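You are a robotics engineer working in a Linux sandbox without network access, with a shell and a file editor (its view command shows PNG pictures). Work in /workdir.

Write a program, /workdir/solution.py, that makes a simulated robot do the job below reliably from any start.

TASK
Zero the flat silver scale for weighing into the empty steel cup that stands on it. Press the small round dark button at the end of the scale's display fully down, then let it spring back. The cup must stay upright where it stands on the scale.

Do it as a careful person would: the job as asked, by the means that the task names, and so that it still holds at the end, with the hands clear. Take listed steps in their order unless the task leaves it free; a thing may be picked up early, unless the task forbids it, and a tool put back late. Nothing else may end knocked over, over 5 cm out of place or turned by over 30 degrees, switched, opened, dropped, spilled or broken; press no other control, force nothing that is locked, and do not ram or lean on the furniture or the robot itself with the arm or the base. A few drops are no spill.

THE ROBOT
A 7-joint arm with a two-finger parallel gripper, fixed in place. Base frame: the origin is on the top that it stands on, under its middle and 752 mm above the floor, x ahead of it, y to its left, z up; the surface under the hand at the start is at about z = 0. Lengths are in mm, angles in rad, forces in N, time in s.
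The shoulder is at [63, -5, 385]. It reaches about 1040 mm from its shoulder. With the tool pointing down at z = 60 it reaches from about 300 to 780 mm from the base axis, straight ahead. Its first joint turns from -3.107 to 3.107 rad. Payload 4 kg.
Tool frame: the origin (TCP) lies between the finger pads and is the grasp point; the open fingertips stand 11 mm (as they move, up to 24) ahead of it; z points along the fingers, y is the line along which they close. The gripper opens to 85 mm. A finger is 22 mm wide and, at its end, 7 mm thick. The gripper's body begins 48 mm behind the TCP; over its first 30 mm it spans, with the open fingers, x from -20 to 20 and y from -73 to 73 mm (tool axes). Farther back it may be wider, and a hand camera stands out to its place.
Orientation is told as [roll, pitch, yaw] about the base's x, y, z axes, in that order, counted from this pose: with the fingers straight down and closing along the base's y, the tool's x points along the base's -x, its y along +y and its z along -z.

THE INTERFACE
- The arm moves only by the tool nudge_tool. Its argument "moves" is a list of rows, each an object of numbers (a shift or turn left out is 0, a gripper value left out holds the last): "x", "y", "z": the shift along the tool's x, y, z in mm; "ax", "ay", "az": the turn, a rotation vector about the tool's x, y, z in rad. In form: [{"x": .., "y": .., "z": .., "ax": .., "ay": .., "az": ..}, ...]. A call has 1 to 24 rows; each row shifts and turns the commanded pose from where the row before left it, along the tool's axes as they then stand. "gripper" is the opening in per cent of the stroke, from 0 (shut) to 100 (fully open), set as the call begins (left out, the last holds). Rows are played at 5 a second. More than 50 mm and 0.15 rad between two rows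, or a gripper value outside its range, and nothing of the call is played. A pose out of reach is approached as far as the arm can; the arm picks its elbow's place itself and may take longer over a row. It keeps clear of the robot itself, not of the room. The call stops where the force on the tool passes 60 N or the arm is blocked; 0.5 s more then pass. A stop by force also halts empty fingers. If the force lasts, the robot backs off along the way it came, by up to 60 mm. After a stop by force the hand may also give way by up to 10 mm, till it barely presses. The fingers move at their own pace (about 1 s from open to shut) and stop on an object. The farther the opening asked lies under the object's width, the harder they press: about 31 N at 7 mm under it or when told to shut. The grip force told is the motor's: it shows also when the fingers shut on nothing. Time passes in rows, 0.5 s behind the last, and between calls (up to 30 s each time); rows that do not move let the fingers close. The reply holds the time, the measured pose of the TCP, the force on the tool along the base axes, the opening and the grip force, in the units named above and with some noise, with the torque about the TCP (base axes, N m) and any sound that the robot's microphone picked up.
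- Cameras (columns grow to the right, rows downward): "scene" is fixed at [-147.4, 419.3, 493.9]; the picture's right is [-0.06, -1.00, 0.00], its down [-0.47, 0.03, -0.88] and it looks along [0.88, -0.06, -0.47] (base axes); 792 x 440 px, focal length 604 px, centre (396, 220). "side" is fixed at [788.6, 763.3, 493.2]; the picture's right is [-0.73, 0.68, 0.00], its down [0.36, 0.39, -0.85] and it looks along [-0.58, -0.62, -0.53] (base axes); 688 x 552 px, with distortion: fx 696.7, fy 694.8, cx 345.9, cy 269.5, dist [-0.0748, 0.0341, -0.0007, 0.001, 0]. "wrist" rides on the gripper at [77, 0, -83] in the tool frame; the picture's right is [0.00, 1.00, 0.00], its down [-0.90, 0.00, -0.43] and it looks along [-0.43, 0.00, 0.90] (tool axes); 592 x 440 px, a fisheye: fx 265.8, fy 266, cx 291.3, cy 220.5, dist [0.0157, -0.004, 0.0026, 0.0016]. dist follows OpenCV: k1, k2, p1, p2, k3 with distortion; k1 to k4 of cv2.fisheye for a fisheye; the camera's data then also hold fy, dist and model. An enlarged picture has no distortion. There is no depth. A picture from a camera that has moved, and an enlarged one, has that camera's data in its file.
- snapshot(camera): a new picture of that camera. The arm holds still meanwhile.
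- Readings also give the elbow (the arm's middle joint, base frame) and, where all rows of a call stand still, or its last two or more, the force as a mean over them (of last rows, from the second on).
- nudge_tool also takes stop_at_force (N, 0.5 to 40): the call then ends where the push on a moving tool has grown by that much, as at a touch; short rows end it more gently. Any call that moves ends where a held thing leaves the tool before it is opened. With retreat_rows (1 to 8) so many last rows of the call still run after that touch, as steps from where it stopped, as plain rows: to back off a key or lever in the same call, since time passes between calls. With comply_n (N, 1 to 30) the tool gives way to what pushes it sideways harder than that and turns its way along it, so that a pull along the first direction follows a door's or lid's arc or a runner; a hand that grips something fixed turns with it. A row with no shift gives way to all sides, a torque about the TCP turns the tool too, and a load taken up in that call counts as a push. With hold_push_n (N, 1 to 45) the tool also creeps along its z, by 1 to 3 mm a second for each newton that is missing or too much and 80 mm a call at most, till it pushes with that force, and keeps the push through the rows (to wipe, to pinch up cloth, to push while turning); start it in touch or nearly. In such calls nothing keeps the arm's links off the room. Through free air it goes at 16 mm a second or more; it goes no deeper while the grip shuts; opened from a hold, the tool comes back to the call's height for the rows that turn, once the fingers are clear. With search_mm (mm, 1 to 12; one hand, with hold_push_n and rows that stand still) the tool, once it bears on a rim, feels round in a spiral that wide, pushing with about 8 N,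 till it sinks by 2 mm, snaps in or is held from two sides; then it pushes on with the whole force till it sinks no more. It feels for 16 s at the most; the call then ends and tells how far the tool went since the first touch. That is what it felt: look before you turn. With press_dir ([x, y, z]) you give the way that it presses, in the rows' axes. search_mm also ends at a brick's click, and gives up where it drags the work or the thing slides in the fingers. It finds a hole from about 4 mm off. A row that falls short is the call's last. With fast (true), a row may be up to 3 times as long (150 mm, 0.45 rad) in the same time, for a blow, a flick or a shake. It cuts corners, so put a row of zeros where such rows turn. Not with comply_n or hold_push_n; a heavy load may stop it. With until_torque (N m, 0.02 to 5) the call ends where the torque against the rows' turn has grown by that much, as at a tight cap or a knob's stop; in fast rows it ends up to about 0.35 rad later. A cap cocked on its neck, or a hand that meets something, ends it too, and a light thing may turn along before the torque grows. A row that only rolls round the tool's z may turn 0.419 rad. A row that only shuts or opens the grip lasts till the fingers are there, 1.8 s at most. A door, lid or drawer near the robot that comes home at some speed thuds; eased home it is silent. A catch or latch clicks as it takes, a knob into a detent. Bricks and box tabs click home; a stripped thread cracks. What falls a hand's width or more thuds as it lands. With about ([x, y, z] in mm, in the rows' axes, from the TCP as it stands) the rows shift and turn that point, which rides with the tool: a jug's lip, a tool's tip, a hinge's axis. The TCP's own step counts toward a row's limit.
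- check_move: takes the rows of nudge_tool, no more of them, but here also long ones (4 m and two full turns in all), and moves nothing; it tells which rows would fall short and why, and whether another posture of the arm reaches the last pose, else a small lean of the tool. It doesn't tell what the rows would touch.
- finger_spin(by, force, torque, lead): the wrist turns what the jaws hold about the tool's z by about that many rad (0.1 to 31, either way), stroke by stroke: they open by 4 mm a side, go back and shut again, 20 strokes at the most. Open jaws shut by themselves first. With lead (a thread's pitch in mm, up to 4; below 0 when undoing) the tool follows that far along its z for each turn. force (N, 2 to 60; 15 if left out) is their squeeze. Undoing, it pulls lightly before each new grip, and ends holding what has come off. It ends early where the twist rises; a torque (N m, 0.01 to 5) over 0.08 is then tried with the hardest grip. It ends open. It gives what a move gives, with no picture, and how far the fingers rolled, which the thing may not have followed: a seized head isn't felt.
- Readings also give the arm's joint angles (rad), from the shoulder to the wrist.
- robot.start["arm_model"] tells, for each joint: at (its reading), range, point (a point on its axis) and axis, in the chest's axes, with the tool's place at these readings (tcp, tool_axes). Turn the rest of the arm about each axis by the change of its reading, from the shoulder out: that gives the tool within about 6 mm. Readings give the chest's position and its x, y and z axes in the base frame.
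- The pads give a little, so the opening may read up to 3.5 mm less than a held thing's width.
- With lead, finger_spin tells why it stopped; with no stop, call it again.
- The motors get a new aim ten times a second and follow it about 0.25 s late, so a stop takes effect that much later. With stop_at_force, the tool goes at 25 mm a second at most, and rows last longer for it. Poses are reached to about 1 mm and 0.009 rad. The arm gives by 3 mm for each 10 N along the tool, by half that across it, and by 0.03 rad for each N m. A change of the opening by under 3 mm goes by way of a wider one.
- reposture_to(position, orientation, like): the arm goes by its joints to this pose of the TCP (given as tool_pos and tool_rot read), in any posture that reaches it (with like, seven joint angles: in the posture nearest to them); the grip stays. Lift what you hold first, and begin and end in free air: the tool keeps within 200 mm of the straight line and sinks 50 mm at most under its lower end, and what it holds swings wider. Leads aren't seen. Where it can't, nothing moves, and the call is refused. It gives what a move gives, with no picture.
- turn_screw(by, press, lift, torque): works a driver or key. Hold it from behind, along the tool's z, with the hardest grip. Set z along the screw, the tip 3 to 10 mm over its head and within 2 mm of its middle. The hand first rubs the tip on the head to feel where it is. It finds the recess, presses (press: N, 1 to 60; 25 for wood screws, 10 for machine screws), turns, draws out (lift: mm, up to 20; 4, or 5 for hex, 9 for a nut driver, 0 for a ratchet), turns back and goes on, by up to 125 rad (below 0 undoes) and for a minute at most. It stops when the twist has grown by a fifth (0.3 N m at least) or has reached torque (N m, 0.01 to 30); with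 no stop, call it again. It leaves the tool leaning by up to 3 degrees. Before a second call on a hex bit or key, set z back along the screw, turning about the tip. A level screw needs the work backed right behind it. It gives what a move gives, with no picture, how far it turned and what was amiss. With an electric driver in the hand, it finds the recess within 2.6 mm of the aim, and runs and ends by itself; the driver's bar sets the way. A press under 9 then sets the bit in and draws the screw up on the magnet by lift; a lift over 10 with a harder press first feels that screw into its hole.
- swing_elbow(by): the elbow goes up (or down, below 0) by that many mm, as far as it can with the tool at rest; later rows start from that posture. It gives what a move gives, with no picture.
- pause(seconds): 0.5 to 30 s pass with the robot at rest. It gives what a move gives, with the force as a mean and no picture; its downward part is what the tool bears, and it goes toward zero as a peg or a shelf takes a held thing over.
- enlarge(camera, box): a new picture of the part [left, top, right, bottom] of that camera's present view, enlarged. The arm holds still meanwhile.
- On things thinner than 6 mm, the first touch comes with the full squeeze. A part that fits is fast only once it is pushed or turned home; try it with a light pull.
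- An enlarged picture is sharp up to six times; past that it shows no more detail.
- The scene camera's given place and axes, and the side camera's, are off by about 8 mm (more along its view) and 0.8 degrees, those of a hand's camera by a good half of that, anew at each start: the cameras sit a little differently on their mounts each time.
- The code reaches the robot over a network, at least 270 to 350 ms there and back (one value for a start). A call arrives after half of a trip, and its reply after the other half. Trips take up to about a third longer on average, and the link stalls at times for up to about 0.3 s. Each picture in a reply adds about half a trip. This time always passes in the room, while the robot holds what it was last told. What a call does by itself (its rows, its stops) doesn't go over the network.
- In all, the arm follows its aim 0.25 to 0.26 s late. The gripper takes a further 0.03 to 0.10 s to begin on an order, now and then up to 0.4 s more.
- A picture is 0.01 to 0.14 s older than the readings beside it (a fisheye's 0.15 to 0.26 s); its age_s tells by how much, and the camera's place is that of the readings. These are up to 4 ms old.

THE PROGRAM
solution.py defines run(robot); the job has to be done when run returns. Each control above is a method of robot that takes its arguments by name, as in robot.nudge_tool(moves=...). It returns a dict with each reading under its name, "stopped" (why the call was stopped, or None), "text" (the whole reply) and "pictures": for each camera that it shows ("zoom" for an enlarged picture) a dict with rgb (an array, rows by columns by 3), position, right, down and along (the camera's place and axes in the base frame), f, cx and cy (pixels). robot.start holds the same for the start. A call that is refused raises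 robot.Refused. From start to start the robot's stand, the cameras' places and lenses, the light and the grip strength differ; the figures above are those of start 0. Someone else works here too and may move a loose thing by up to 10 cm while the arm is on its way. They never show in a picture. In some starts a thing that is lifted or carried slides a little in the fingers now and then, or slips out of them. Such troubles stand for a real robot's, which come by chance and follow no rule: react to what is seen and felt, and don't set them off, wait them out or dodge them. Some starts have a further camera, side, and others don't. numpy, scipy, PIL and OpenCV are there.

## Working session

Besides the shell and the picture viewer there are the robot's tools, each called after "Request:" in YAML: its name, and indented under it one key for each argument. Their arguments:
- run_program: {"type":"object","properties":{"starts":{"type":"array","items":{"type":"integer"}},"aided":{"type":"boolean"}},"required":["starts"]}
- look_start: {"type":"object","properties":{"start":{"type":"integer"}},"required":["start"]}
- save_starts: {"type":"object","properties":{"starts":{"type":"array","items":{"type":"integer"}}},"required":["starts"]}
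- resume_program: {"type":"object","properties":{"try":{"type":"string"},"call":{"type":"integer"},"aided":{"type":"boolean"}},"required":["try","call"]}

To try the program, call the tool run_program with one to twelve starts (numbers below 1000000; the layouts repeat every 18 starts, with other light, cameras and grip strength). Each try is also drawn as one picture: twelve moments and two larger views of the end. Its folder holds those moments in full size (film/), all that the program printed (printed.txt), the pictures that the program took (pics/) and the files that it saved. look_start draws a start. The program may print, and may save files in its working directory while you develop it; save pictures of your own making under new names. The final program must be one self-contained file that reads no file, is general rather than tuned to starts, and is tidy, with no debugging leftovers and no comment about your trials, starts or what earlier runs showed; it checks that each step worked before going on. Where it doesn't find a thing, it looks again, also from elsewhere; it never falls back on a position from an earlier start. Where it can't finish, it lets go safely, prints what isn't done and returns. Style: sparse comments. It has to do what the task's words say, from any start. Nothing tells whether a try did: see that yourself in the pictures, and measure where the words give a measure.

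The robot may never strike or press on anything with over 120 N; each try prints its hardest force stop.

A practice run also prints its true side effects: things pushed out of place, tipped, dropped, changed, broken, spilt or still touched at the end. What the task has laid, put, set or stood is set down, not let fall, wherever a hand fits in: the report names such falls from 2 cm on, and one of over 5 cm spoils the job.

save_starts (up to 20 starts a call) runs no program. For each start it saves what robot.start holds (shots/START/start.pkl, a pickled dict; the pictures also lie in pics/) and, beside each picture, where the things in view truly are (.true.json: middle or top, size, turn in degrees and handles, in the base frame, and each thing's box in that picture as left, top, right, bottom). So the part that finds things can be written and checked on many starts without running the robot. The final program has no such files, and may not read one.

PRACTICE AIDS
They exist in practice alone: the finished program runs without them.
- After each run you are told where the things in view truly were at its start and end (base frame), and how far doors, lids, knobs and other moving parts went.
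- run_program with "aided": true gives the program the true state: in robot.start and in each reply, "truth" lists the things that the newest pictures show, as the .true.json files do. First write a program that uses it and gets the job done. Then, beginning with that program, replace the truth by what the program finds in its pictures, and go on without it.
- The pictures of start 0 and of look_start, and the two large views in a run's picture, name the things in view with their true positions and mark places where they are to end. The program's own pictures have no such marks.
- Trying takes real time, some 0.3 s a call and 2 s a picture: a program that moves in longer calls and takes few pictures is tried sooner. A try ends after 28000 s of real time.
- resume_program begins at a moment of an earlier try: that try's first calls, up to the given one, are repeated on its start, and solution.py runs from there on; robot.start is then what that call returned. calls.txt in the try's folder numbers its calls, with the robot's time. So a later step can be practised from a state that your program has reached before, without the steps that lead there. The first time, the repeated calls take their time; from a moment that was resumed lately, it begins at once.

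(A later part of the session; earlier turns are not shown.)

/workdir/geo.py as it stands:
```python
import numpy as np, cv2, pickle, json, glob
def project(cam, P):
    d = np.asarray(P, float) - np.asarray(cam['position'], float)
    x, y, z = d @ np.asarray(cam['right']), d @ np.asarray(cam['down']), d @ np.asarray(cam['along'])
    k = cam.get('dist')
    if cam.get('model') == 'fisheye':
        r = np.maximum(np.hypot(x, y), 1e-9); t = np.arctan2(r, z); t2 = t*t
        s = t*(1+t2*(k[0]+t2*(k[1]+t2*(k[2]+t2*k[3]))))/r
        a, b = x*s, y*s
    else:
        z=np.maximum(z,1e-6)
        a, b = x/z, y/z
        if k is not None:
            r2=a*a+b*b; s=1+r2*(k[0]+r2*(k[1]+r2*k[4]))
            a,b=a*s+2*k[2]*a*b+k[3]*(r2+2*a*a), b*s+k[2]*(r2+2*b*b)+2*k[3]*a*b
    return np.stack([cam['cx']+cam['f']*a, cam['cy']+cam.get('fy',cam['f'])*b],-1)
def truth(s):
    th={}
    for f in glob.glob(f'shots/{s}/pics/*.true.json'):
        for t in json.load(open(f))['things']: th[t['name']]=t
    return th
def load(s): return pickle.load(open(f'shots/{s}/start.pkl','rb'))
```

```bash
cd /workdir; cat > solution.py <<'E'
"""Zero the scale: find its tare button, press it home with shut fingers and read the display."""
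from collections import namedtuple

import cv2
import numpy as np
from scipy import ndimage
from scipy.optimize import least_squares, minimize
from scipy.spatial.transform import Rotation

# The scale in mm, from the middle of its button: u in reading direction, v toward the cup.
BUTTON_RADIUS, BUTTON_HEIGHT, BUTTON_PROUD = 9.0, 21.0, 3.0
DISPLAY_U, DISPLAY_HALF = -55.0, (30.0, 12.0)
PLATE_U, PLATE_V = (-140.0, 30.0), (-24.0, 196.0)
CUP_RADIUS, CUP_HEIGHT = 35.0, 110.0

FINGERS_DOWN = Rotation.from_matrix(np.diag([-1.0, 1.0, -1.0]))
TIP = 23.5  # shut fingertips, ahead of the TCP
HAND_RADIUS = 48.0  # up to the cup's rim, on the side away from the camera
WRIST_LIMIT = 2.8
TRAVEL_Z, TRAVEL_RADIUS = 320.0, 600.0
LOOK_Z = BUTTON_HEIGHT + 190.0
PRESS_FORCE, FORCE_LIMIT = 7.0, 20.0
ATTEMPTS = 4

Panel = namedtuple('Panel', 'button angle key display')
View = namedtuple('View', 'wrist zoom panel')


class Setback(Exception):
    """A step did not work out; the job starts over with a fresh look."""


# Geometry

def wrap(angle):
    return (angle + np.pi) % (2 * np.pi) - np.pi


def heading(angle):
    return np.array([np.cos(angle), np.sin(angle), 0.0])


def on_plane(origin, angle, u, v):
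    return origin + np.multiply.outer(u, heading(angle)) + np.multiply.outer(v, heading(angle + np.pi / 2))


def on_plate(panel, u, v):
    return on_plane(panel.button - [0, 0, BUTTON_PROUD], panel.angle, u, v)


def camera_axes(cam):
    return np.array([cam['right'], cam['down'], cam['along']], float)


def project(cam, points):
    """Pixels of base-frame points; far outside the picture for points that the lens cannot show."""
    x, y, z = np.moveaxis((points - np.asarray(cam['position'])) @ camera_axes(cam).T, -1, 0)
    k = cam.get('dist')
    r = np.maximum(np.hypot(x, y), 1e-9)
    off_axis = np.arctan2(r, z)
    seen = off_axis < 1.05
    if cam.get('model') == 'fisheye':
        gain = off_axis * np.polyval([*k[::-1], 1.0], off_axis ** 2) / r
        a, b = x * gain, y * gain
    else:
        depth = np.where(seen, z, np.inf)
        a, b = x / depth, y / depth
        if k is not None:
            r2 = a * a + b * b
            gain = np.polyval([k[4], k[1], k[0], 1.0], r2)
            a, b = (a * gain + 2 * k[2] * a * b + k[3] * (r2 + 2 * a * a),
                    b * gain + 2 * k[3] * a * b + k[2] * (r2 + 2 * b * b))
    px = np.stack([cam['cx'] + cam['f'] * a, cam['cy'] + cam.get('fy', cam['f']) * b], -1)
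    return np.where(seen[..., None], px, -1e4)


def in_picture(cam, px):
    rows, cols = cam['rgb'].shape[:2]
    return (px[..., 0] >= 0) & (px[..., 0] <= cols - 1) & (px[..., 1] >= 0) & (px[..., 1] <= rows - 1)


def remounted(cam, mount):
    """The hand camera's data, shifted and turned in its own axes by the error of its mount."""
    axes = camera_axes(cam)
    right, down, along = Rotation.from_rotvec(mount[3:]).as_matrix().T @ axes
    return dict(cam, position=cam['position'] + mount[:3] @ axes, right=right, down=down, along=along)


def triangulate(views):
    """The button's place, solved together with the error of the camera's mount."""
    def misses(x):
        return np.concatenate([
            (project(remounted(cam, x[3:]), x[:3]) - project(cam, panel.button))
            * np.linalg.norm(panel.button - cam['position']) / cam['f'] for _, cam, panel in views])

    def residuals(x):
        return np.r_[misses(x) / 0.25, (x[2] - BUTTON_HEIGHT) / 8.0, x[3:6] / 4.0, x[6:] / 0.007]

    x = least_squares(residuals, np.r_[views[-1].panel.button, np.zeros(6)], x_scale=[1] * 6 + [0.003] * 3).x
    if np.abs(misses(x)).max() > 1.0:
        raise Setback('the views of the button disagree')
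    return x[:3]


# Pictures

def sample(image, px):
    px = px.astype(np.float32)
    return cv2.remap(image, px[..., 0], px[..., 1], cv2.INTER_LINEAR, borderMode=cv2.BORDER_REPLICATE)


def channels(cam):
    """Log brightness and greenness."""
    rgb = np.log(np.asarray(cam['rgb'], np.float32) + 20)
    return rgb.mean(2), rgb[..., 1] - (rgb[..., 0] + rgb[..., 2]) / 2


def correlate(values, pattern, floor):
    """Normalised correlation along the last axis; contrast under `floor` counts for little."""
    values = values - values.mean(-1, keepdims=True)
    pattern = (pattern - pattern.mean()) / pattern.std()
    return (values * pattern).mean(-1) / np.sqrt(values.var(-1) + floor ** 2)


def soft(inside, blur):
    return 0.5 + 0.5 * np.tanh(inside / blur)


def rectangle(u, v, half_u, half_v, blur):
    return soft(half_u - np.abs(u), blur) * soft(half_v - np.abs(v), blur)


def disc_points(radius, step):
    u, v = np.mgrid[-radius:radius + step / 2:step, -radius:radius + step / 2:step]
    keep = np.hypot(u, v) <= radius
    return u[keep], v[keep]


def button_pattern(u, v, blur):
    """A dark disc with a white T on a light plate."""
    letter = np.maximum(rectangle(u, v - 3.8, 4.0, 0.9, blur), rectangle(u, v, 1.0, 4.7, blur))
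    return 1.9 * letter - soft(BUTTON_RADIUS - np.hypot(u, v), blur)


def display_scores(cam, light, green, button, angles):
    """How well a greenish window with dark print fits beside the button, for each angle."""
    u, v = np.meshgrid(np.arange(-36, 36.1), np.arange(-18, 18.1))
    window = rectangle(u, v, *DISPLAY_HALF, 1.0).ravel()
    text = rectangle(u, v, 22, 7, 3.0).ravel()
    scores = []
    for angle in angles:
        px = project(cam, on_plane(button - [0, 0, BUTTON_PROUD], angle, u + DISPLAY_U, v))
        ink = cv2.morphologyEx(sample(light, px), cv2.MORPH_BLACKHAT, np.ones((7, 7), np.uint8))
        ink = cv2.GaussianBlur(ink, (0, 0), 2.5)
        score = correlate(sample(green, px).ravel(), window, 0.008) + correlate(ink.ravel(), text, 0.02)
        scores.append(score / 2 * in_picture(cam, px).mean())
    return np.array(scores)


def likeness(panel):
    return panel.key + panel.display


def find_panels(cam, centre, reach, count=20):
    """Likely places of the button within `reach` of `centre`, at its height, best first."""
    light, green = channels(cam)
    step = 1.25
    axis = np.arange(-reach, reach, step)
    points = on_plane(centre, 0.0, *np.meshgrid(axis, axis))
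    px = project(cam, points)
    top = sample(light, px)
    r = np.hypot(*np.mgrid[-10:11, -10:11]) * step
    ring = (1.1 * soft(4.0 - r, 1.5) - soft(BUTTON_RADIUS - r, 1.0)).astype(np.float32)
    ring = (ring - ring.mean()) / ring.std() / ring.size
    spread = cv2.blur(top * top, ring.shape) - cv2.blur(top, ring.shape) ** 2
    match = cv2.filter2D(top, -1, ring) / np.sqrt(np.maximum(spread, 0) + 0.05 ** 2)
    match[~in_picture(cam, px)] = 0
    peaks = np.argwhere((match == ndimage.maximum_filter(match, 9)) & (match > 0.25))
    peaks = peaks[np.argsort(-match[tuple(peaks.T)])[:count]]

    u, v = disc_points(13.0, 1.0)
    pattern = button_pattern(u, v, 1.1)
    angles = np.arange(0, 2 * np.pi, np.pi / 24)
    turned = np.array([on_plane(np.zeros(3), angle, u, v) for angle in angles])
    found = []
    for row, col in peaks:
        places = on_plane(points[row, col], 0.0, *disc_points(2.0, 1.0))
        keys = np.array([correlate(sample(light, project(cam, p + turned)), pattern, 0.04) for p in places])
        displays = display_scores(cam, light, green, points[row, col], angles)
        i, j = np.unravel_index(np.argmax(keys + displays), keys.shape)
        found.append(Panel(places[i], angles[j], keys[i, j], displays[j]))
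    return sorted(found, key=likeness, reverse=True)


def fit_panel(cam, near):
    """The panel in an enlarged picture, to a fraction of a millimetre, or None."""
    guesses = find_panels(cam, near, 35, count=4)
    if not guesses:
        return None
    guess = guesses[0]
    light, green = channels(cam)
    u, v = disc_points(11.5, 0.4)
    pattern = button_pattern(u, v, 0.5)

    def misfit(x):
        size = 1 + x[3] / 20
        points = on_plane(guess.button + [x[0], x[1], 0], guess.angle + x[2] / 20, size * u, size * v)
        return -correlate(sample(light, project(cam, points[None]))[0], pattern, 0.02)

    best = minimize(misfit, np.zeros(4), method='Nelder-Mead',
                    options={'initial_simplex': np.vstack([np.zeros(4), np.eye(4)]), 'xatol': 0.01})
    button = guess.button + [best.x[0], best.x[1], 0]
    angles = guess.angle + np.arange(-0.2, 0.2, 0.01)
    displays = display_scores(cam, light, green, button, angles)
    panel = Panel(button, angles[np.argmax(displays)], -best.fun, displays.max())
    return panel if panel.key > 0.6 and panel.display > 0.45 else None


def find_cup(view):
    """The upright cup's (u, v) on the plate, from the edges of its rim and foot, or None."""
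    cam = view.wrist
    gx, gy = np.gradient(cv2.GaussianBlur(channels(cam)[0], (0, 0), 0.8), axis=(1, 0))
    xx, xy, yy = (cv2.GaussianBlur(g, (0, 0), 1.2) for g in (gx * gx, gx * gy, gy * gy))
    edges = np.dstack([xx - yy, 2 * xy]) / (xx + yy + 0.012 ** 2)[..., None]
    u, v = np.meshgrid(np.arange(PLATE_U[0] + 15, PLATE_U[1] - 15, 1.5), np.arange(15, PLATE_V[1] - 15, 1.5))
    feet = on_plate(view.panel, u, v)

    def outline(height, angles):
        total = 0
        for angle in angles:
            points = feet + CUP_RADIUS * heading(angle) + [0, 0, height]
            px = project(cam, points)
            dx, dy = np.moveaxis(project(cam, points + heading(angle + np.pi / 2)) - px, -1, 0)
            across = 2 * np.arctan2(dx, -dy)
            edge = sample(edges, px)
            total += (edge[..., 0] * np.cos(across) + edge[..., 1] * np.sin(across)) * in_picture(cam, px)
        return total / len(angles)

    toward = cam['position'] - feet.mean((0, 1))
    rim = outline(CUP_HEIGHT, np.linspace(0, 2 * np.pi, 40, endpoint=False))
    foot = outline(0, np.arctan2(toward[1], toward[0]) + np.linspace(-1.3, 1.3, 16))
    fit = 0.65 * rim + 0.35 * ndimage.maximum_filter(foot, 7)
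    best = np.unravel_index(np.argmax(fit), fit.shape)
    return np.array([u[best], v[best]]) if fit[best] > 0.55 else None


def shows_zero(view):
    """Whether the display holds just two signs: a ring-shaped 0 and the unit."""
    step = 0.25
    u, v = np.meshgrid(np.arange(-28, 28, step), np.arange(11, -11, -step))
    px = project(view.zoom, on_plate(view.panel, u + DISPLAY_U, v))
    if not in_picture(view.zoom, px).all():
        return False
    patch = cv2.GaussianBlur(sample(channels(view.zoom)[0], px), (0, 0), 1.0)
    ink = cv2.morphologyEx(patch, cv2.MORPH_BLACKHAT, np.ones((25, 25), np.uint8))
    labels, _ = ndimage.label(ink > 0.45 * np.percentile(ink, 98))
    signs = [(cols.start, labels[rows, cols] == i) for i, (rows, cols) in enumerate(ndimage.find_objects(labels), 1)
             if (rows.stop - rows.start) * step > 8]
    if len(signs) != 2:
        return False
    digit = min(signs, key=lambda sign: sign[0])[1]
    holes, count = ndimage.label(ndimage.binary_fill_holes(digit) & ~digit)
    return count == 1 and holes.any(1).mean() > 0.5 and 0.5 < digit.shape[1] / digit.shape[0] < 0.9


# Arm

class Arm:
    def __init__(self, robot):
        self.robot, self.state = robot, robot.start
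        self.pivot = np.add(robot.start['chest position'], robot.start['arm_model']['point'][0])[:2]

    @property
    def pos(self):
        return np.array(self.state['tool_pos'], float)

    def polar(self, point):
        offset = point[:2] - self.pivot
        return np.hypot(*offset), np.arctan2(offset[1], offset[0])

    def cartesian(self, radius, bearing, z):
        return np.r_[self.pivot + radius * heading(bearing)[:2], z]

    def overhead(self, point):
        """The place at travel height that is nearest to being over the point."""
        radius, bearing = self.polar(point)
        return self.cartesian(min(radius, TRAVEL_RADIUS), bearing, TRAVEL_Z)

    def nudge(self, rows, **options):
        """Plays the rows; tells why they were stopped, or None."""
        for i in range(0, len(rows), 24):
            self.state = self.robot.nudge_tool(moves=rows[i:i + 24], **options)
            if self.state['stopped']:
                break
        return self.state['stopped']

    def move(self, goal, yaw=None, step=40.0, **options):
        """Goes fingers down on an arc round the first joint, turning the way that the last joint allows."""
        pos, rot = self.pos, Rotation.from_euler('xyz', self.state['tool_rot']) * FINGERS_DOWN
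        start, end = np.r_[self.polar(pos), pos[2]], np.r_[self.polar(goal), goal[2]]
        start_yaw, turn = self.state['tool_rot'][2], 0.0
        if yaw is not None:
            last_joint = self.state['joint angles'][-1] - (end[1] - start[1])
            turn = np.clip(wrap(last_joint + yaw - start_yaw), -WRIST_LIMIT, WRIST_LIMIT) - last_joint
        length = np.linalg.norm((end - start) * [1, max(start[0], end[0]), 1])
        count = int(max(length / step, abs(turn) / 0.12)) + 1
        rows = []
        for part in np.arange(1, count + 1) / count:
            to = self.cartesian(*(start + part * (end - start)))
            to_rot = Rotation.from_euler('z', start_yaw + part * turn) * FINGERS_DOWN
            row = np.r_[rot.inv().apply(to - pos), (rot.inv() * to_rot).as_rotvec()]
            rows.append(dict(zip(('x', 'y', 'z', 'ax', 'ay', 'az'), row.tolist())))
            pos, rot = to, to_rot
        stopped = self.nudge(rows, **options)
        if stopped or np.linalg.norm(self.pos - goal) > 20:
            raise Setback(f'the hand did not get through ({stopped or "it fell short"})')

    def push(self, depth):
        """Goes `depth` along the fingers and tells the upward force on them at rest."""
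        self.nudge([{'z': depth}, {'z': 0.0}, {'z': 0.0}, {'z': 0.0}])
        return self.state.get('mean force', self.state['contact_force'])[2]

    def lift(self):
        """Straight up till the fingers are well over the cup, then they open."""
        if self.pos[2] < LOOK_Z - 15:
            self.move(np.r_[self.pos[:2], LOOK_Z], step=25.0)
        if self.state['width'] < 80:
            self.nudge([{'z': 0.0}], gripper=100)

    def picture(self, camera):
        return self.robot.snapshot(camera=camera)['pictures'][camera]

    def view(self, panel, wrist=None):
        """A close look at where the panel is expected; None if it is not there."""
        wrist = wrist or self.picture('wrist')
        px = project(wrist, on_plate(panel, *np.meshgrid([-110.0, 35.0], [-35.0, 35.0])).reshape(-1, 3))
        size = np.array(wrist['rgb'].shape[1::-1])
        low = np.clip(px.min(0), 0, size - 40)
        high = np.clip(px.max(0), low + 40, size)
        zoom = self.robot.enlarge(camera='wrist', box=[int(n) for n in (*low, *high)])['pictures']['zoom']
        seen = fit_panel(zoom, panel.button)
        return seen and View(wrist, zoom, seen)


# The job

def yaw_toward(panel, cup=None):
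    """The yaw that turns the hand's flat side to the cup and its camera away from it."""
    u, v = (np.mean(PLATE_U), np.mean(PLATE_V)) if cup is None else cup
    return panel.angle + np.arctan2(v, u)


def lookouts(arm, pictures):
    """Poses to look down from: over what the pictures suggest, then along the bench that the fixed cameras show."""
    guesses = [p for cam in pictures.values() for p in find_panels(cam, np.array([0, 0, BUTTON_HEIGHT]), 900)]
    tried = []
    for guess in sorted(guesses, key=likeness, reverse=True):
        if likeness(guess) > 1.15 and all(np.linalg.norm(guess.button - place) > 80 for place in tried):
            tried.append(guess.button)
            yield arm.overhead(guess.button), yaw_toward(guess)

    fixed = [cam for name, cam in pictures.items() if name != 'wrist']
    radius = TRAVEL_RADIUS - 50
    first = arm.polar(np.array(arm.robot.start['tool_pos']))[1]
    bearings = first + np.linspace(-1.35, 1.35, 7)

    def off_centre(bearing):
        ray = arm.cartesian(radius, bearing, 0.0) - np.array([cam['position'] for cam in fixed])
        return -np.mean([cam['along'] @ r / np.linalg.norm(r) for cam, r in zip(fixed, ray)])

    for bearing in sorted(bearings, key=off_centre):
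        if any(in_picture(cam, project(cam, arm.cartesian(radius, bearing, 0.0))) for cam in fixed):
            yield arm.cartesian(radius, bearing, TRAVEL_Z), bearing - np.pi * 0.6


def find_scale(arm, pictures):
    for place, yaw in lookouts(arm, pictures):
        arm.move(place, yaw)
        wrist = arm.picture('wrist')
        for guess in find_panels(wrist, np.r_[place[:2], BUTTON_HEIGHT], 450)[:2]:
            view = arm.view(guess, wrist) if likeness(guess) > 0.9 else None
            if view:
                return view
    raise Setback('the scale was not found')


def view_again(arm, panel):
    view = arm.view(panel)
    if not view or abs(wrap(view.panel.angle - panel.angle)) > 0.12:
        raise Setback('the button is not where it was seen')
    return view


def approach(arm, first):
    """Brings the shut fingers over the button; tells the panel and the cup as last seen."""
    panel, views = first.panel, [first]
    yaw = yaw_toward(panel, find_cup(first))
    # Views turned about the button tell the camera's own error from the button's place.
    for swing in (-0.5, 0.5, 0.0):
        above = np.r_[panel.button[:2], LOOK_Z]
        if np.linalg.norm(above[:2] - arm.pos[:2]) > 100:
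            arm.move(arm.overhead(above), yaw + swing)
        arm.move(above, yaw + swing)
        views.append(view_again(arm, panel))
    panel = panel._replace(button=triangulate(views))

    cup = next((cup for cup in map(find_cup, views[::-1]) if cup is not None), None)
    if cup is None:
        raise Setback('no upright cup was seen on the scale')
    if np.linalg.norm(cup) < CUP_RADIUS + HAND_RADIUS:
        raise Setback('the cup leaves no room for the hand at the button')
    arm.move(np.r_[panel.button[:2], LOOK_Z], yaw_toward(panel, cup), gripper=0)
    arm.move(panel.button + [0, 0, TIP + 50], step=10.0, stop_at_force=5)
    views.append(view_again(arm, panel))
    return panel._replace(button=triangulate(views)), cup


def press(arm, button):
    """Feels down to the button, pushes till it sinks no more, and lets it come back."""
    for _ in range(3):
        arm.move(button + [0, 0, TIP + 25], step=5.0, stop_at_force=5)
        if np.linalg.norm(arm.pos[:2] - button[:2]) < 1.5:
            break
    unloaded = arm.push(0.0)
    if not arm.nudge([{'z': 1.25}] * 36, stop_at_force=4):
        raise Setback('nothing was felt where the button should be')
    if abs(arm.pos[2] - TIP - button[2]) > 16 or np.linalg.norm(arm.pos[:2] - button[:2]) > 6:
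        raise Setback('the fingers met something other than the button')

    home = False
    for _ in range(10):
        before = arm.pos[2]
        force = arm.push(1.5) - unloaded
        home = force > PRESS_FORCE and before - arm.pos[2] < 0.5
        if home or force > FORCE_LIMIT:
            break
    held = arm.pos[2]
    arm.nudge([{'z': -3.0}] * 6)
    if not home:
        raise Setback('the button did not come to its stop')
    if arm.push(0.0) - unloaded > 1.0 or arm.pos[2] < held + 4:
        raise Setback('the fingers did not come off the button')
    print(f'button pressed home with {force:.1f} N and released')


def check_result(arm, panel, cup):
    """Reads the display and looks for the cup, from a second place if need be."""
    zero = cup_stands = False
    for place in (None, arm.overhead(panel.button)):
        if place is not None:
            arm.move(place)
        view = view_again(arm, panel)
        now = find_cup(view)
        zero = zero or shows_zero(view)
        cup_stands = cup_stands or (now is not None and np.linalg.norm(now - cup) < 15)
        if zero and cup_stands:
            break
    if not zero:
        raise Setback('the display does not read zero')
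    return cup_stands


def run(robot):
    arm = Arm(robot)
    pictures = robot.start['pictures']
    for attempt in range(ATTEMPTS):
        try:
            arm.lift()
            arm.move(arm.overhead(arm.pos), gripper=100)
            if attempt:
                pictures = {name: arm.picture(name) for name in pictures}
            panel, cup = approach(arm, find_scale(arm, pictures))
            press(arm, panel.button)
            arm.lift()
            if check_result(arm, panel, cup):
                print('done: the display reads zero and the cup stands where it stood')
            else:
                print('not sure: the display reads zero, but the cup was not seen where it stood')
            return
        except (Setback, robot.Refused) as trouble:
            print(f'attempt {attempt + 1}: {trouble}')
    try:
        arm.lift()
    except (Setback, robot.Refused) as trouble:
        print(f'not done: the hand could not be lifted clear: {trouble}')
    print('not done: the scale was not seen to be zeroed')
E
cat > t6.py <<'E'
from solution import *
import solution,glob,os,json
def pic(run,k):
    c=json.load(open(f'{run}/pics/{k}.json')); c={a:(np.array(b) if isinstance(b,list) else b) for a,b in c.items()}; c['rgb']=cv2.imread(f'{run}/pics/{k}.png')[:,:,::-1].copy(); return c
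if __name__=='__main__':
  for s in [1,3,5,6,7,9,11,13,14,15,24,26]:
    run=f'runs/006_start{s}'; out=f'{s:3d}'; V=[]
    for f in sorted(glob.glob(run+'/pics/*zoom.png')):
        k=int(os.path.basename(f)[:3]); z=pic(run,f'{k:03d}_zoom'); w=pic(run,f'{k-1:03d}_wrist')
        b=min([np.array(p) for p in ([435,486,21.],[70,616,21.],[35,651,21.])],key=lambda p:np.linalg.norm(p-z['position'])) if s not in (1,7) else np.array([70,616,21.])
        if s in (5,11,13,14,15,26): b=np.array([35,651,21.])
        p=fit_panel(z,b); v=View(w,z,p); V.append(v)
        out+=f' | {p.key:.2f} {p.display:.2f} {int(shows_zero(v))}'
    print(out,np.round(triangulate(V[:4])-b,1),np.round(triangulate(V)-b,1))
E
python3 t6.py
```

```text
  1 | 0.83 0.79 0 | 0.82 0.78 0 | 0.81 0.79 0 | 0.70 0.66 0 | 0.81 0.79 1 [ 1.   0.5 -6.2] [ 0.9  0.5 -5.8]
  3 | 0.85 0.79 0 | 0.82 0.78 0 | 0.82 0.78 0 | 0.74 0.69 0 | 0.82 0.79 1 [-0.5  0.5 -2.6] [-0.4  0.5 -2.5]
  5 | 0.85 0.77 0 | 0.82 0.79 0 | 0.81 0.77 0 | 0.71 0.67 0 | 0.81 0.80 1 [ 0.1  1.4 -4.2] [ 0.1  1.4 -4.2]
  6 | 0.84 0.79 0 | 0.82 0.78 0 | 0.82 0.80 0 | 0.74 0.70 0 | 0.81 0.80 1 [-0.6  0.5 -0.1] [-0.6  0.5 -0.1]
  7 | 0.86 0.81 0 | 0.83 0.80 0 | 0.84 0.81 0 | 0.75 0.69 0 | 0.83 0.80 1 [ 1.   0.4 -4.8] [ 1.   0.4 -4.7]
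  9 | 0.84 0.79 0 | 0.82 0.78 0 | 0.81 0.80 0 | 0.71 0.64 0 | 0.81 0.79 1 [ 0.6  1.1 -3.2] [ 0.6  1.  -3.4]
 11 | 0.84 0.80 0 | 0.82 0.78 0 | 0.81 0.80 0 | 0.72 0.65 0 | 0.81 0.80 1 [0.3 0.3 2.7] [0.4 0.3 2.5]
 13 | 0.85 0.75 0 | 0.82 0.74 0 | 0.80 0.73 0 | 0.73 0.61 0 | 0.80 0.76 1 [0.5 0.9 3.8] [0.5 0.9 3.9]
 14 | 0.86 0.78 0 | 0.82 0.75 0 | 0.82 0.77 0 | 0.73 0.63 0 | 0.81 0.79 1 [0.3 1.  4.5] [0.3 1.  4.5]
 15 | 0.87 0.80 0 | 0.82 0.80 0 | 0.83 0.80 0 | 0.74 0.69 0 | 0.82 0.81 1 [-0.5  0.  -0.5] [-0.5  0.  -0.5]
 24 | 0.85 0.79 0 | 0.83 0.77 0 | 0.83 0.79 0 | 0.71 0.56 0 | 0.82 0.79 1 [ 1.3  0.8 -8.2] [ 1.3  0.7 -8.6]
 26 | 0.85 0.78 0 | 0.81 0.77 0 | 0.81 0.76 0 | 0.74 0.65 0 | 0.80 0.79 1 [-1.2  1.4  1.4] [-1.2  1.4  1.9]
```

```bash
cd /workdir; cat > t7.py <<'E'
from t6 import *
ims=[];P=[]
u,v=np.meshgrid(np.arange(-11.5,11.6,0.1),np.arange(11.5,-11.6,-0.1))
for s in [1,3,5,6,7,9,13,24]:
    run=f'runs/006_start{s}'
    b=np.array({1:[70,616,21.],7:[70,616,21.],5:[35,651,21.],13:[35,651,21.]}.get(s,[435,486,21.]))
    for f in [sorted(glob.glob(run+'/pics/*zoom.png'))[i] for i in (0,3,4)]:
        z=pic(run,os.path.basename(f)[:-4]); p=fit_panel(z,b)
        px=project(z,on_plane(p.button,p.angle,u,v))
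        ims.append(sample(z['rgb'],px)[:,:,::-1]); P.append(sample(channels(z)[0],px))
cv2.imwrite('v/m.png',np.hstack([np.vstack(ims[i:i+3]) for i in range(0,24,3)]))
keep=np.hypot(u,v)<11.5; keep[::2]=False; keep[:,::2]=False
U,V=u[keep],v[keep]; D=np.array([p[keep] for p in P])
def pat(x,u,v):
    l=np.maximum(rectangle(u,v-x[0],x[1],x[2],x[7]),rectangle(u,v-x[8],x[3],x[4],x[7]))
    return x[5]*l-soft(x[6]-np.hypot(u,v),x[7])
r=minimize(lambda x:-correlate(D,pat(x,U,V),0.02).mean(),[3.8,4,.9,1,4.7,2,9,.5,0],method='Powell')
print(r.x.round(2),r.fun,correlate(D,pat(r.x,U,V),0.02).round(2))
E
python3 t7.py
```

```text
[4.09 3.79 0.82 1.02 4.1  3.74 8.53 0.31 0.18] -0.8758888667449002 [0.92 0.83 0.91 0.92 0.8  0.88 0.92 0.82 0.89 0.92 0.83 0.91 0.93 0.84
 0.9  0.9  0.81 0.9  0.94 0.76 0.89 0.91 0.8  0.9 ]
```

View /workdir/v/m.png

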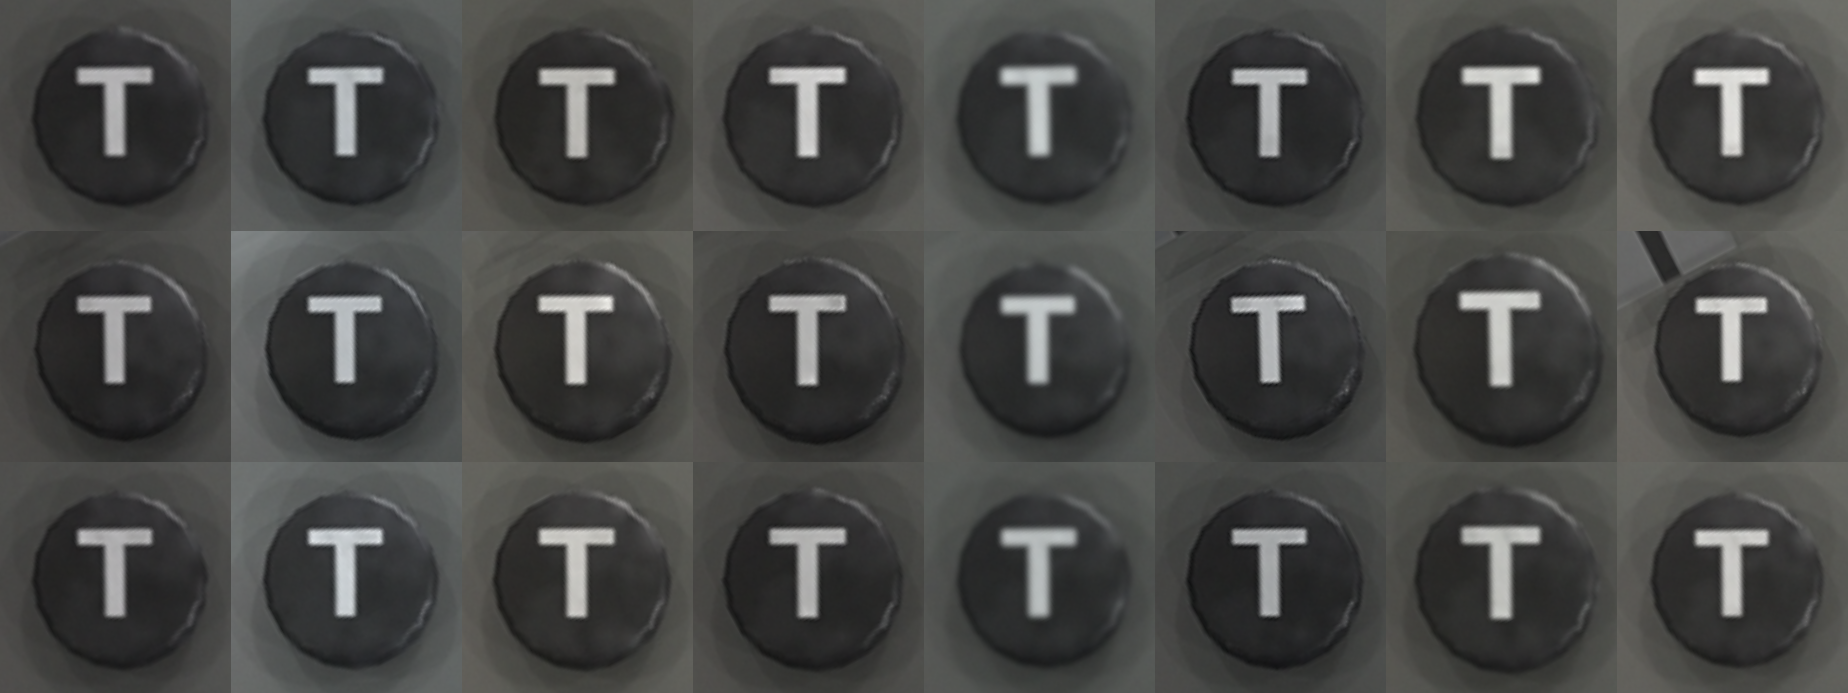

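```bash
cd /workdir; python3 - <<'E'
s=open('solution.py').read()
s=s.replace("np.maximum(rectangle(u, v - 3.8, 4.0, 0.9, blur), rectangle(u, v, 1.0, 4.7, blur))\n    return 1.9 * letter","np.maximum(rectangle(u, v - 3.9, 3.9, 0.85, blur), rectangle(u, v, 1.0, 4.4, blur))\n    return 3.0 * letter")
s=s.replace("BUTTON_RADIUS, BUTTON_HEIGHT, BUTTON_PROUD = 9.0","BUTTON_RADIUS, BUTTON_HEIGHT, BUTTON_PROUD = 8.8")
s=s.replace("TIP + 50]","TIP + 55]")
open('solution.py','w').write(s)
E
cat > t3.py <<'E'
from geo import load,truth
from solution import *
import os,time,sys,pickle
R=[]
for s in sorted(map(int,os.listdir('shots')))[int(sys.argv[1])::2]:
    d=load(s); b=np.array(truth(s)['bench scale tare button']['centre'])
    for n in ('scene','side','wrist'):
        ps=find_panels(d['pictures'][n],np.array([0,0,21.]),900)
        good=[likeness(p) for p in ps if np.hypot(*(p.button-b)[:2])<45]
        bad=[likeness(p) for p in ps if np.hypot(*(p.button-b)[:2])>=45]
        R.append((s,n,max(good+[0]),max(bad+[0])))
pickle.dump(R,open(f'o{sys.argv[1]}.pkl','wb'))
E
export OMP_NUM_THREADS=1 OPENBLAS_NUM_THREADS=1; python3 t3.py 0 & python3 t3.py 1; wait; python3 - <<'E'
import pickle,numpy as np
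R=pickle.load(open('o0.pkl','rb'))+pickle.load(open('o1.pkl','rb'))
for n in ('scene','side','wrist'):
    g=np.array([r[2] for r in R if r[1]==n]); b=np.array([r[3] for r in R if r[1]==n])
    print(n,'good pct',np.percentile(g,[10,25,50]).round(2),'bad',np.percentile(b,[50,90,100]).round(2),(g>1.15).mean())
for s in sorted({r[0] for r in R}):
    d={r[1]:round(r[2],2) for r in R if r[0]==s}
    if max(d['scene'],d['wrist'])<1.15: print(s,d)
E
python3 t6.py
```

```text
scene good pct [1.03 1.31 1.44] bad [0.73 0.85 1.02] 0.8589743589743589
side good pct [0.7  1.25 1.45] bad [0.73 0.83 1.07] 0.782051282051282
wrist good pct [0.   0.45 1.37] bad [0.73 0.84 0.91] 0.5769230769230769
16 {'scene': np.float64(0.79), 'side': np.float64(1.27), 'wrist': np.float64(0.44)}
18 {'scene': np.float64(1.09), 'side': np.float64(1.25), 'wrist': np.float64(1.13)}
19 {'scene': np.float64(1.11), 'side': np.float64(1.55), 'wrist': 0}
21 {'scene': 0, 'side': np.float64(1.53), 'wrist': np.float64(0.93)}
  1 | 0.91 0.79 0 | 0.85 0.78 0 | 0.90 0.79 0 | 0.78 0.65 0 | 0.88 0.79 1 [ 1.   0.6 -5.7] [ 1.   0.6 -5.3]
  3 | 0.91 0.79 0 | 0.85 0.78 0 | 0.88 0.78 0 | 0.78 0.68 0 | 0.87 0.79 1 [-0.4  0.4 -2. ] [-0.4  0.5 -1.9]
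  5 | 0.92 0.77 0 | 0.85 0.79 0 | 0.89 0.77 0 | 0.78 0.67 0 | 0.87 0.80 1 [ 0.1  1.5 -3.9] [ 0.1  1.5 -3.9]
  6 | 0.91 0.79 0 | 0.86 0.78 0 | 0.90 0.80 0 | 0.80 0.70 0 | 0.88 0.80 1 [-0.8  0.6  0.5] [-0.8  0.6  0.4]
  7 | 0.93 0.81 0 | 0.86 0.80 0 | 0.91 0.81 0 | 0.81 0.68 0 | 0.90 0.80 1 [ 1.   0.5 -4.6] [ 1.   0.5 -4.4]
  9 | 0.90 0.79 0 | 0.85 0.78 0 | 0.89 0.80 0 | 0.78 0.65 0 | 0.87 0.79 1 [ 0.6  1.1 -2.5] [ 0.6  1.1 -2.8]
 11 | 0.92 0.80 0 | 0.85 0.78 0 | 0.90 0.80 0 | 0.79 0.65 0 | 0.88 0.80 1 [0.4 0.4 2.4] [0.4 0.4 2.3]
 13 | 0.93 0.75 0 | 0.84 0.74 0 | 0.89 0.73 0 | 0.80 0.60 0 | 0.88 0.77 1 [0.5 1.  3.8] [0.5 1.  3.9]
 14 | 0.93 0.78 0 | 0.85 0.75 0 | 0.90 0.77 0 | 0.79 0.62 0 | 0.88 0.79 1 [0.3 1.1 4.5] [0.3 1.1 4.5]
 15 | 0.95 0.80 0 | 0.86 0.80 0 | 0.92 0.80 0 | 0.81 0.69 0 | 0.90 0.81 1 [-0.5  0.  -0.3] [-0.5  0.  -0.3]
 24 | 0.91 0.79 0 | 0.86 0.77 0 | 0.90 0.78 0 | 0.78 0.57 0 | 0.88 0.78 1 [ 1.4  0.8 -7.6] [ 1.4  0.8 -7.9]
 26 | 0.93 0.78 0 | 0.84 0.77 0 | 0.90 0.76 0 | 0.80 0.65 0 | 0.87 0.79 1 [-1.2  1.5  1.5] [-1.2  1.5  2. ]
```

```bash
cd /workdir; python3 - <<'E'
s=open('solution.py').read()
s=s.replace("TRAVEL_Z, TRAVEL_RADIUS = 320.0, 600.0","TRAVEL_Z, TRAVEL_RADII = 320.0, (330.0, 600.0)")
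s=s.replace("min(radius, TRAVEL_RADIUS)","np.clip(radius, *TRAVEL_RADII)").replace("TRAVEL_RADIUS - 50","TRAVEL_RADII[1] - 50")
open('solution.py','w').write(s)
E
grep -n TRAVEL_RAD solution.py
```

```text
20:TRAVEL_Z, TRAVEL_RADII = 320.0, (330.0, 600.0)
287:        return self.cartesian(np.clip(radius, *TRAVEL_RADII), bearing, TRAVEL_Z)
363:    radius = TRAVEL_RADII[1] - 50
```

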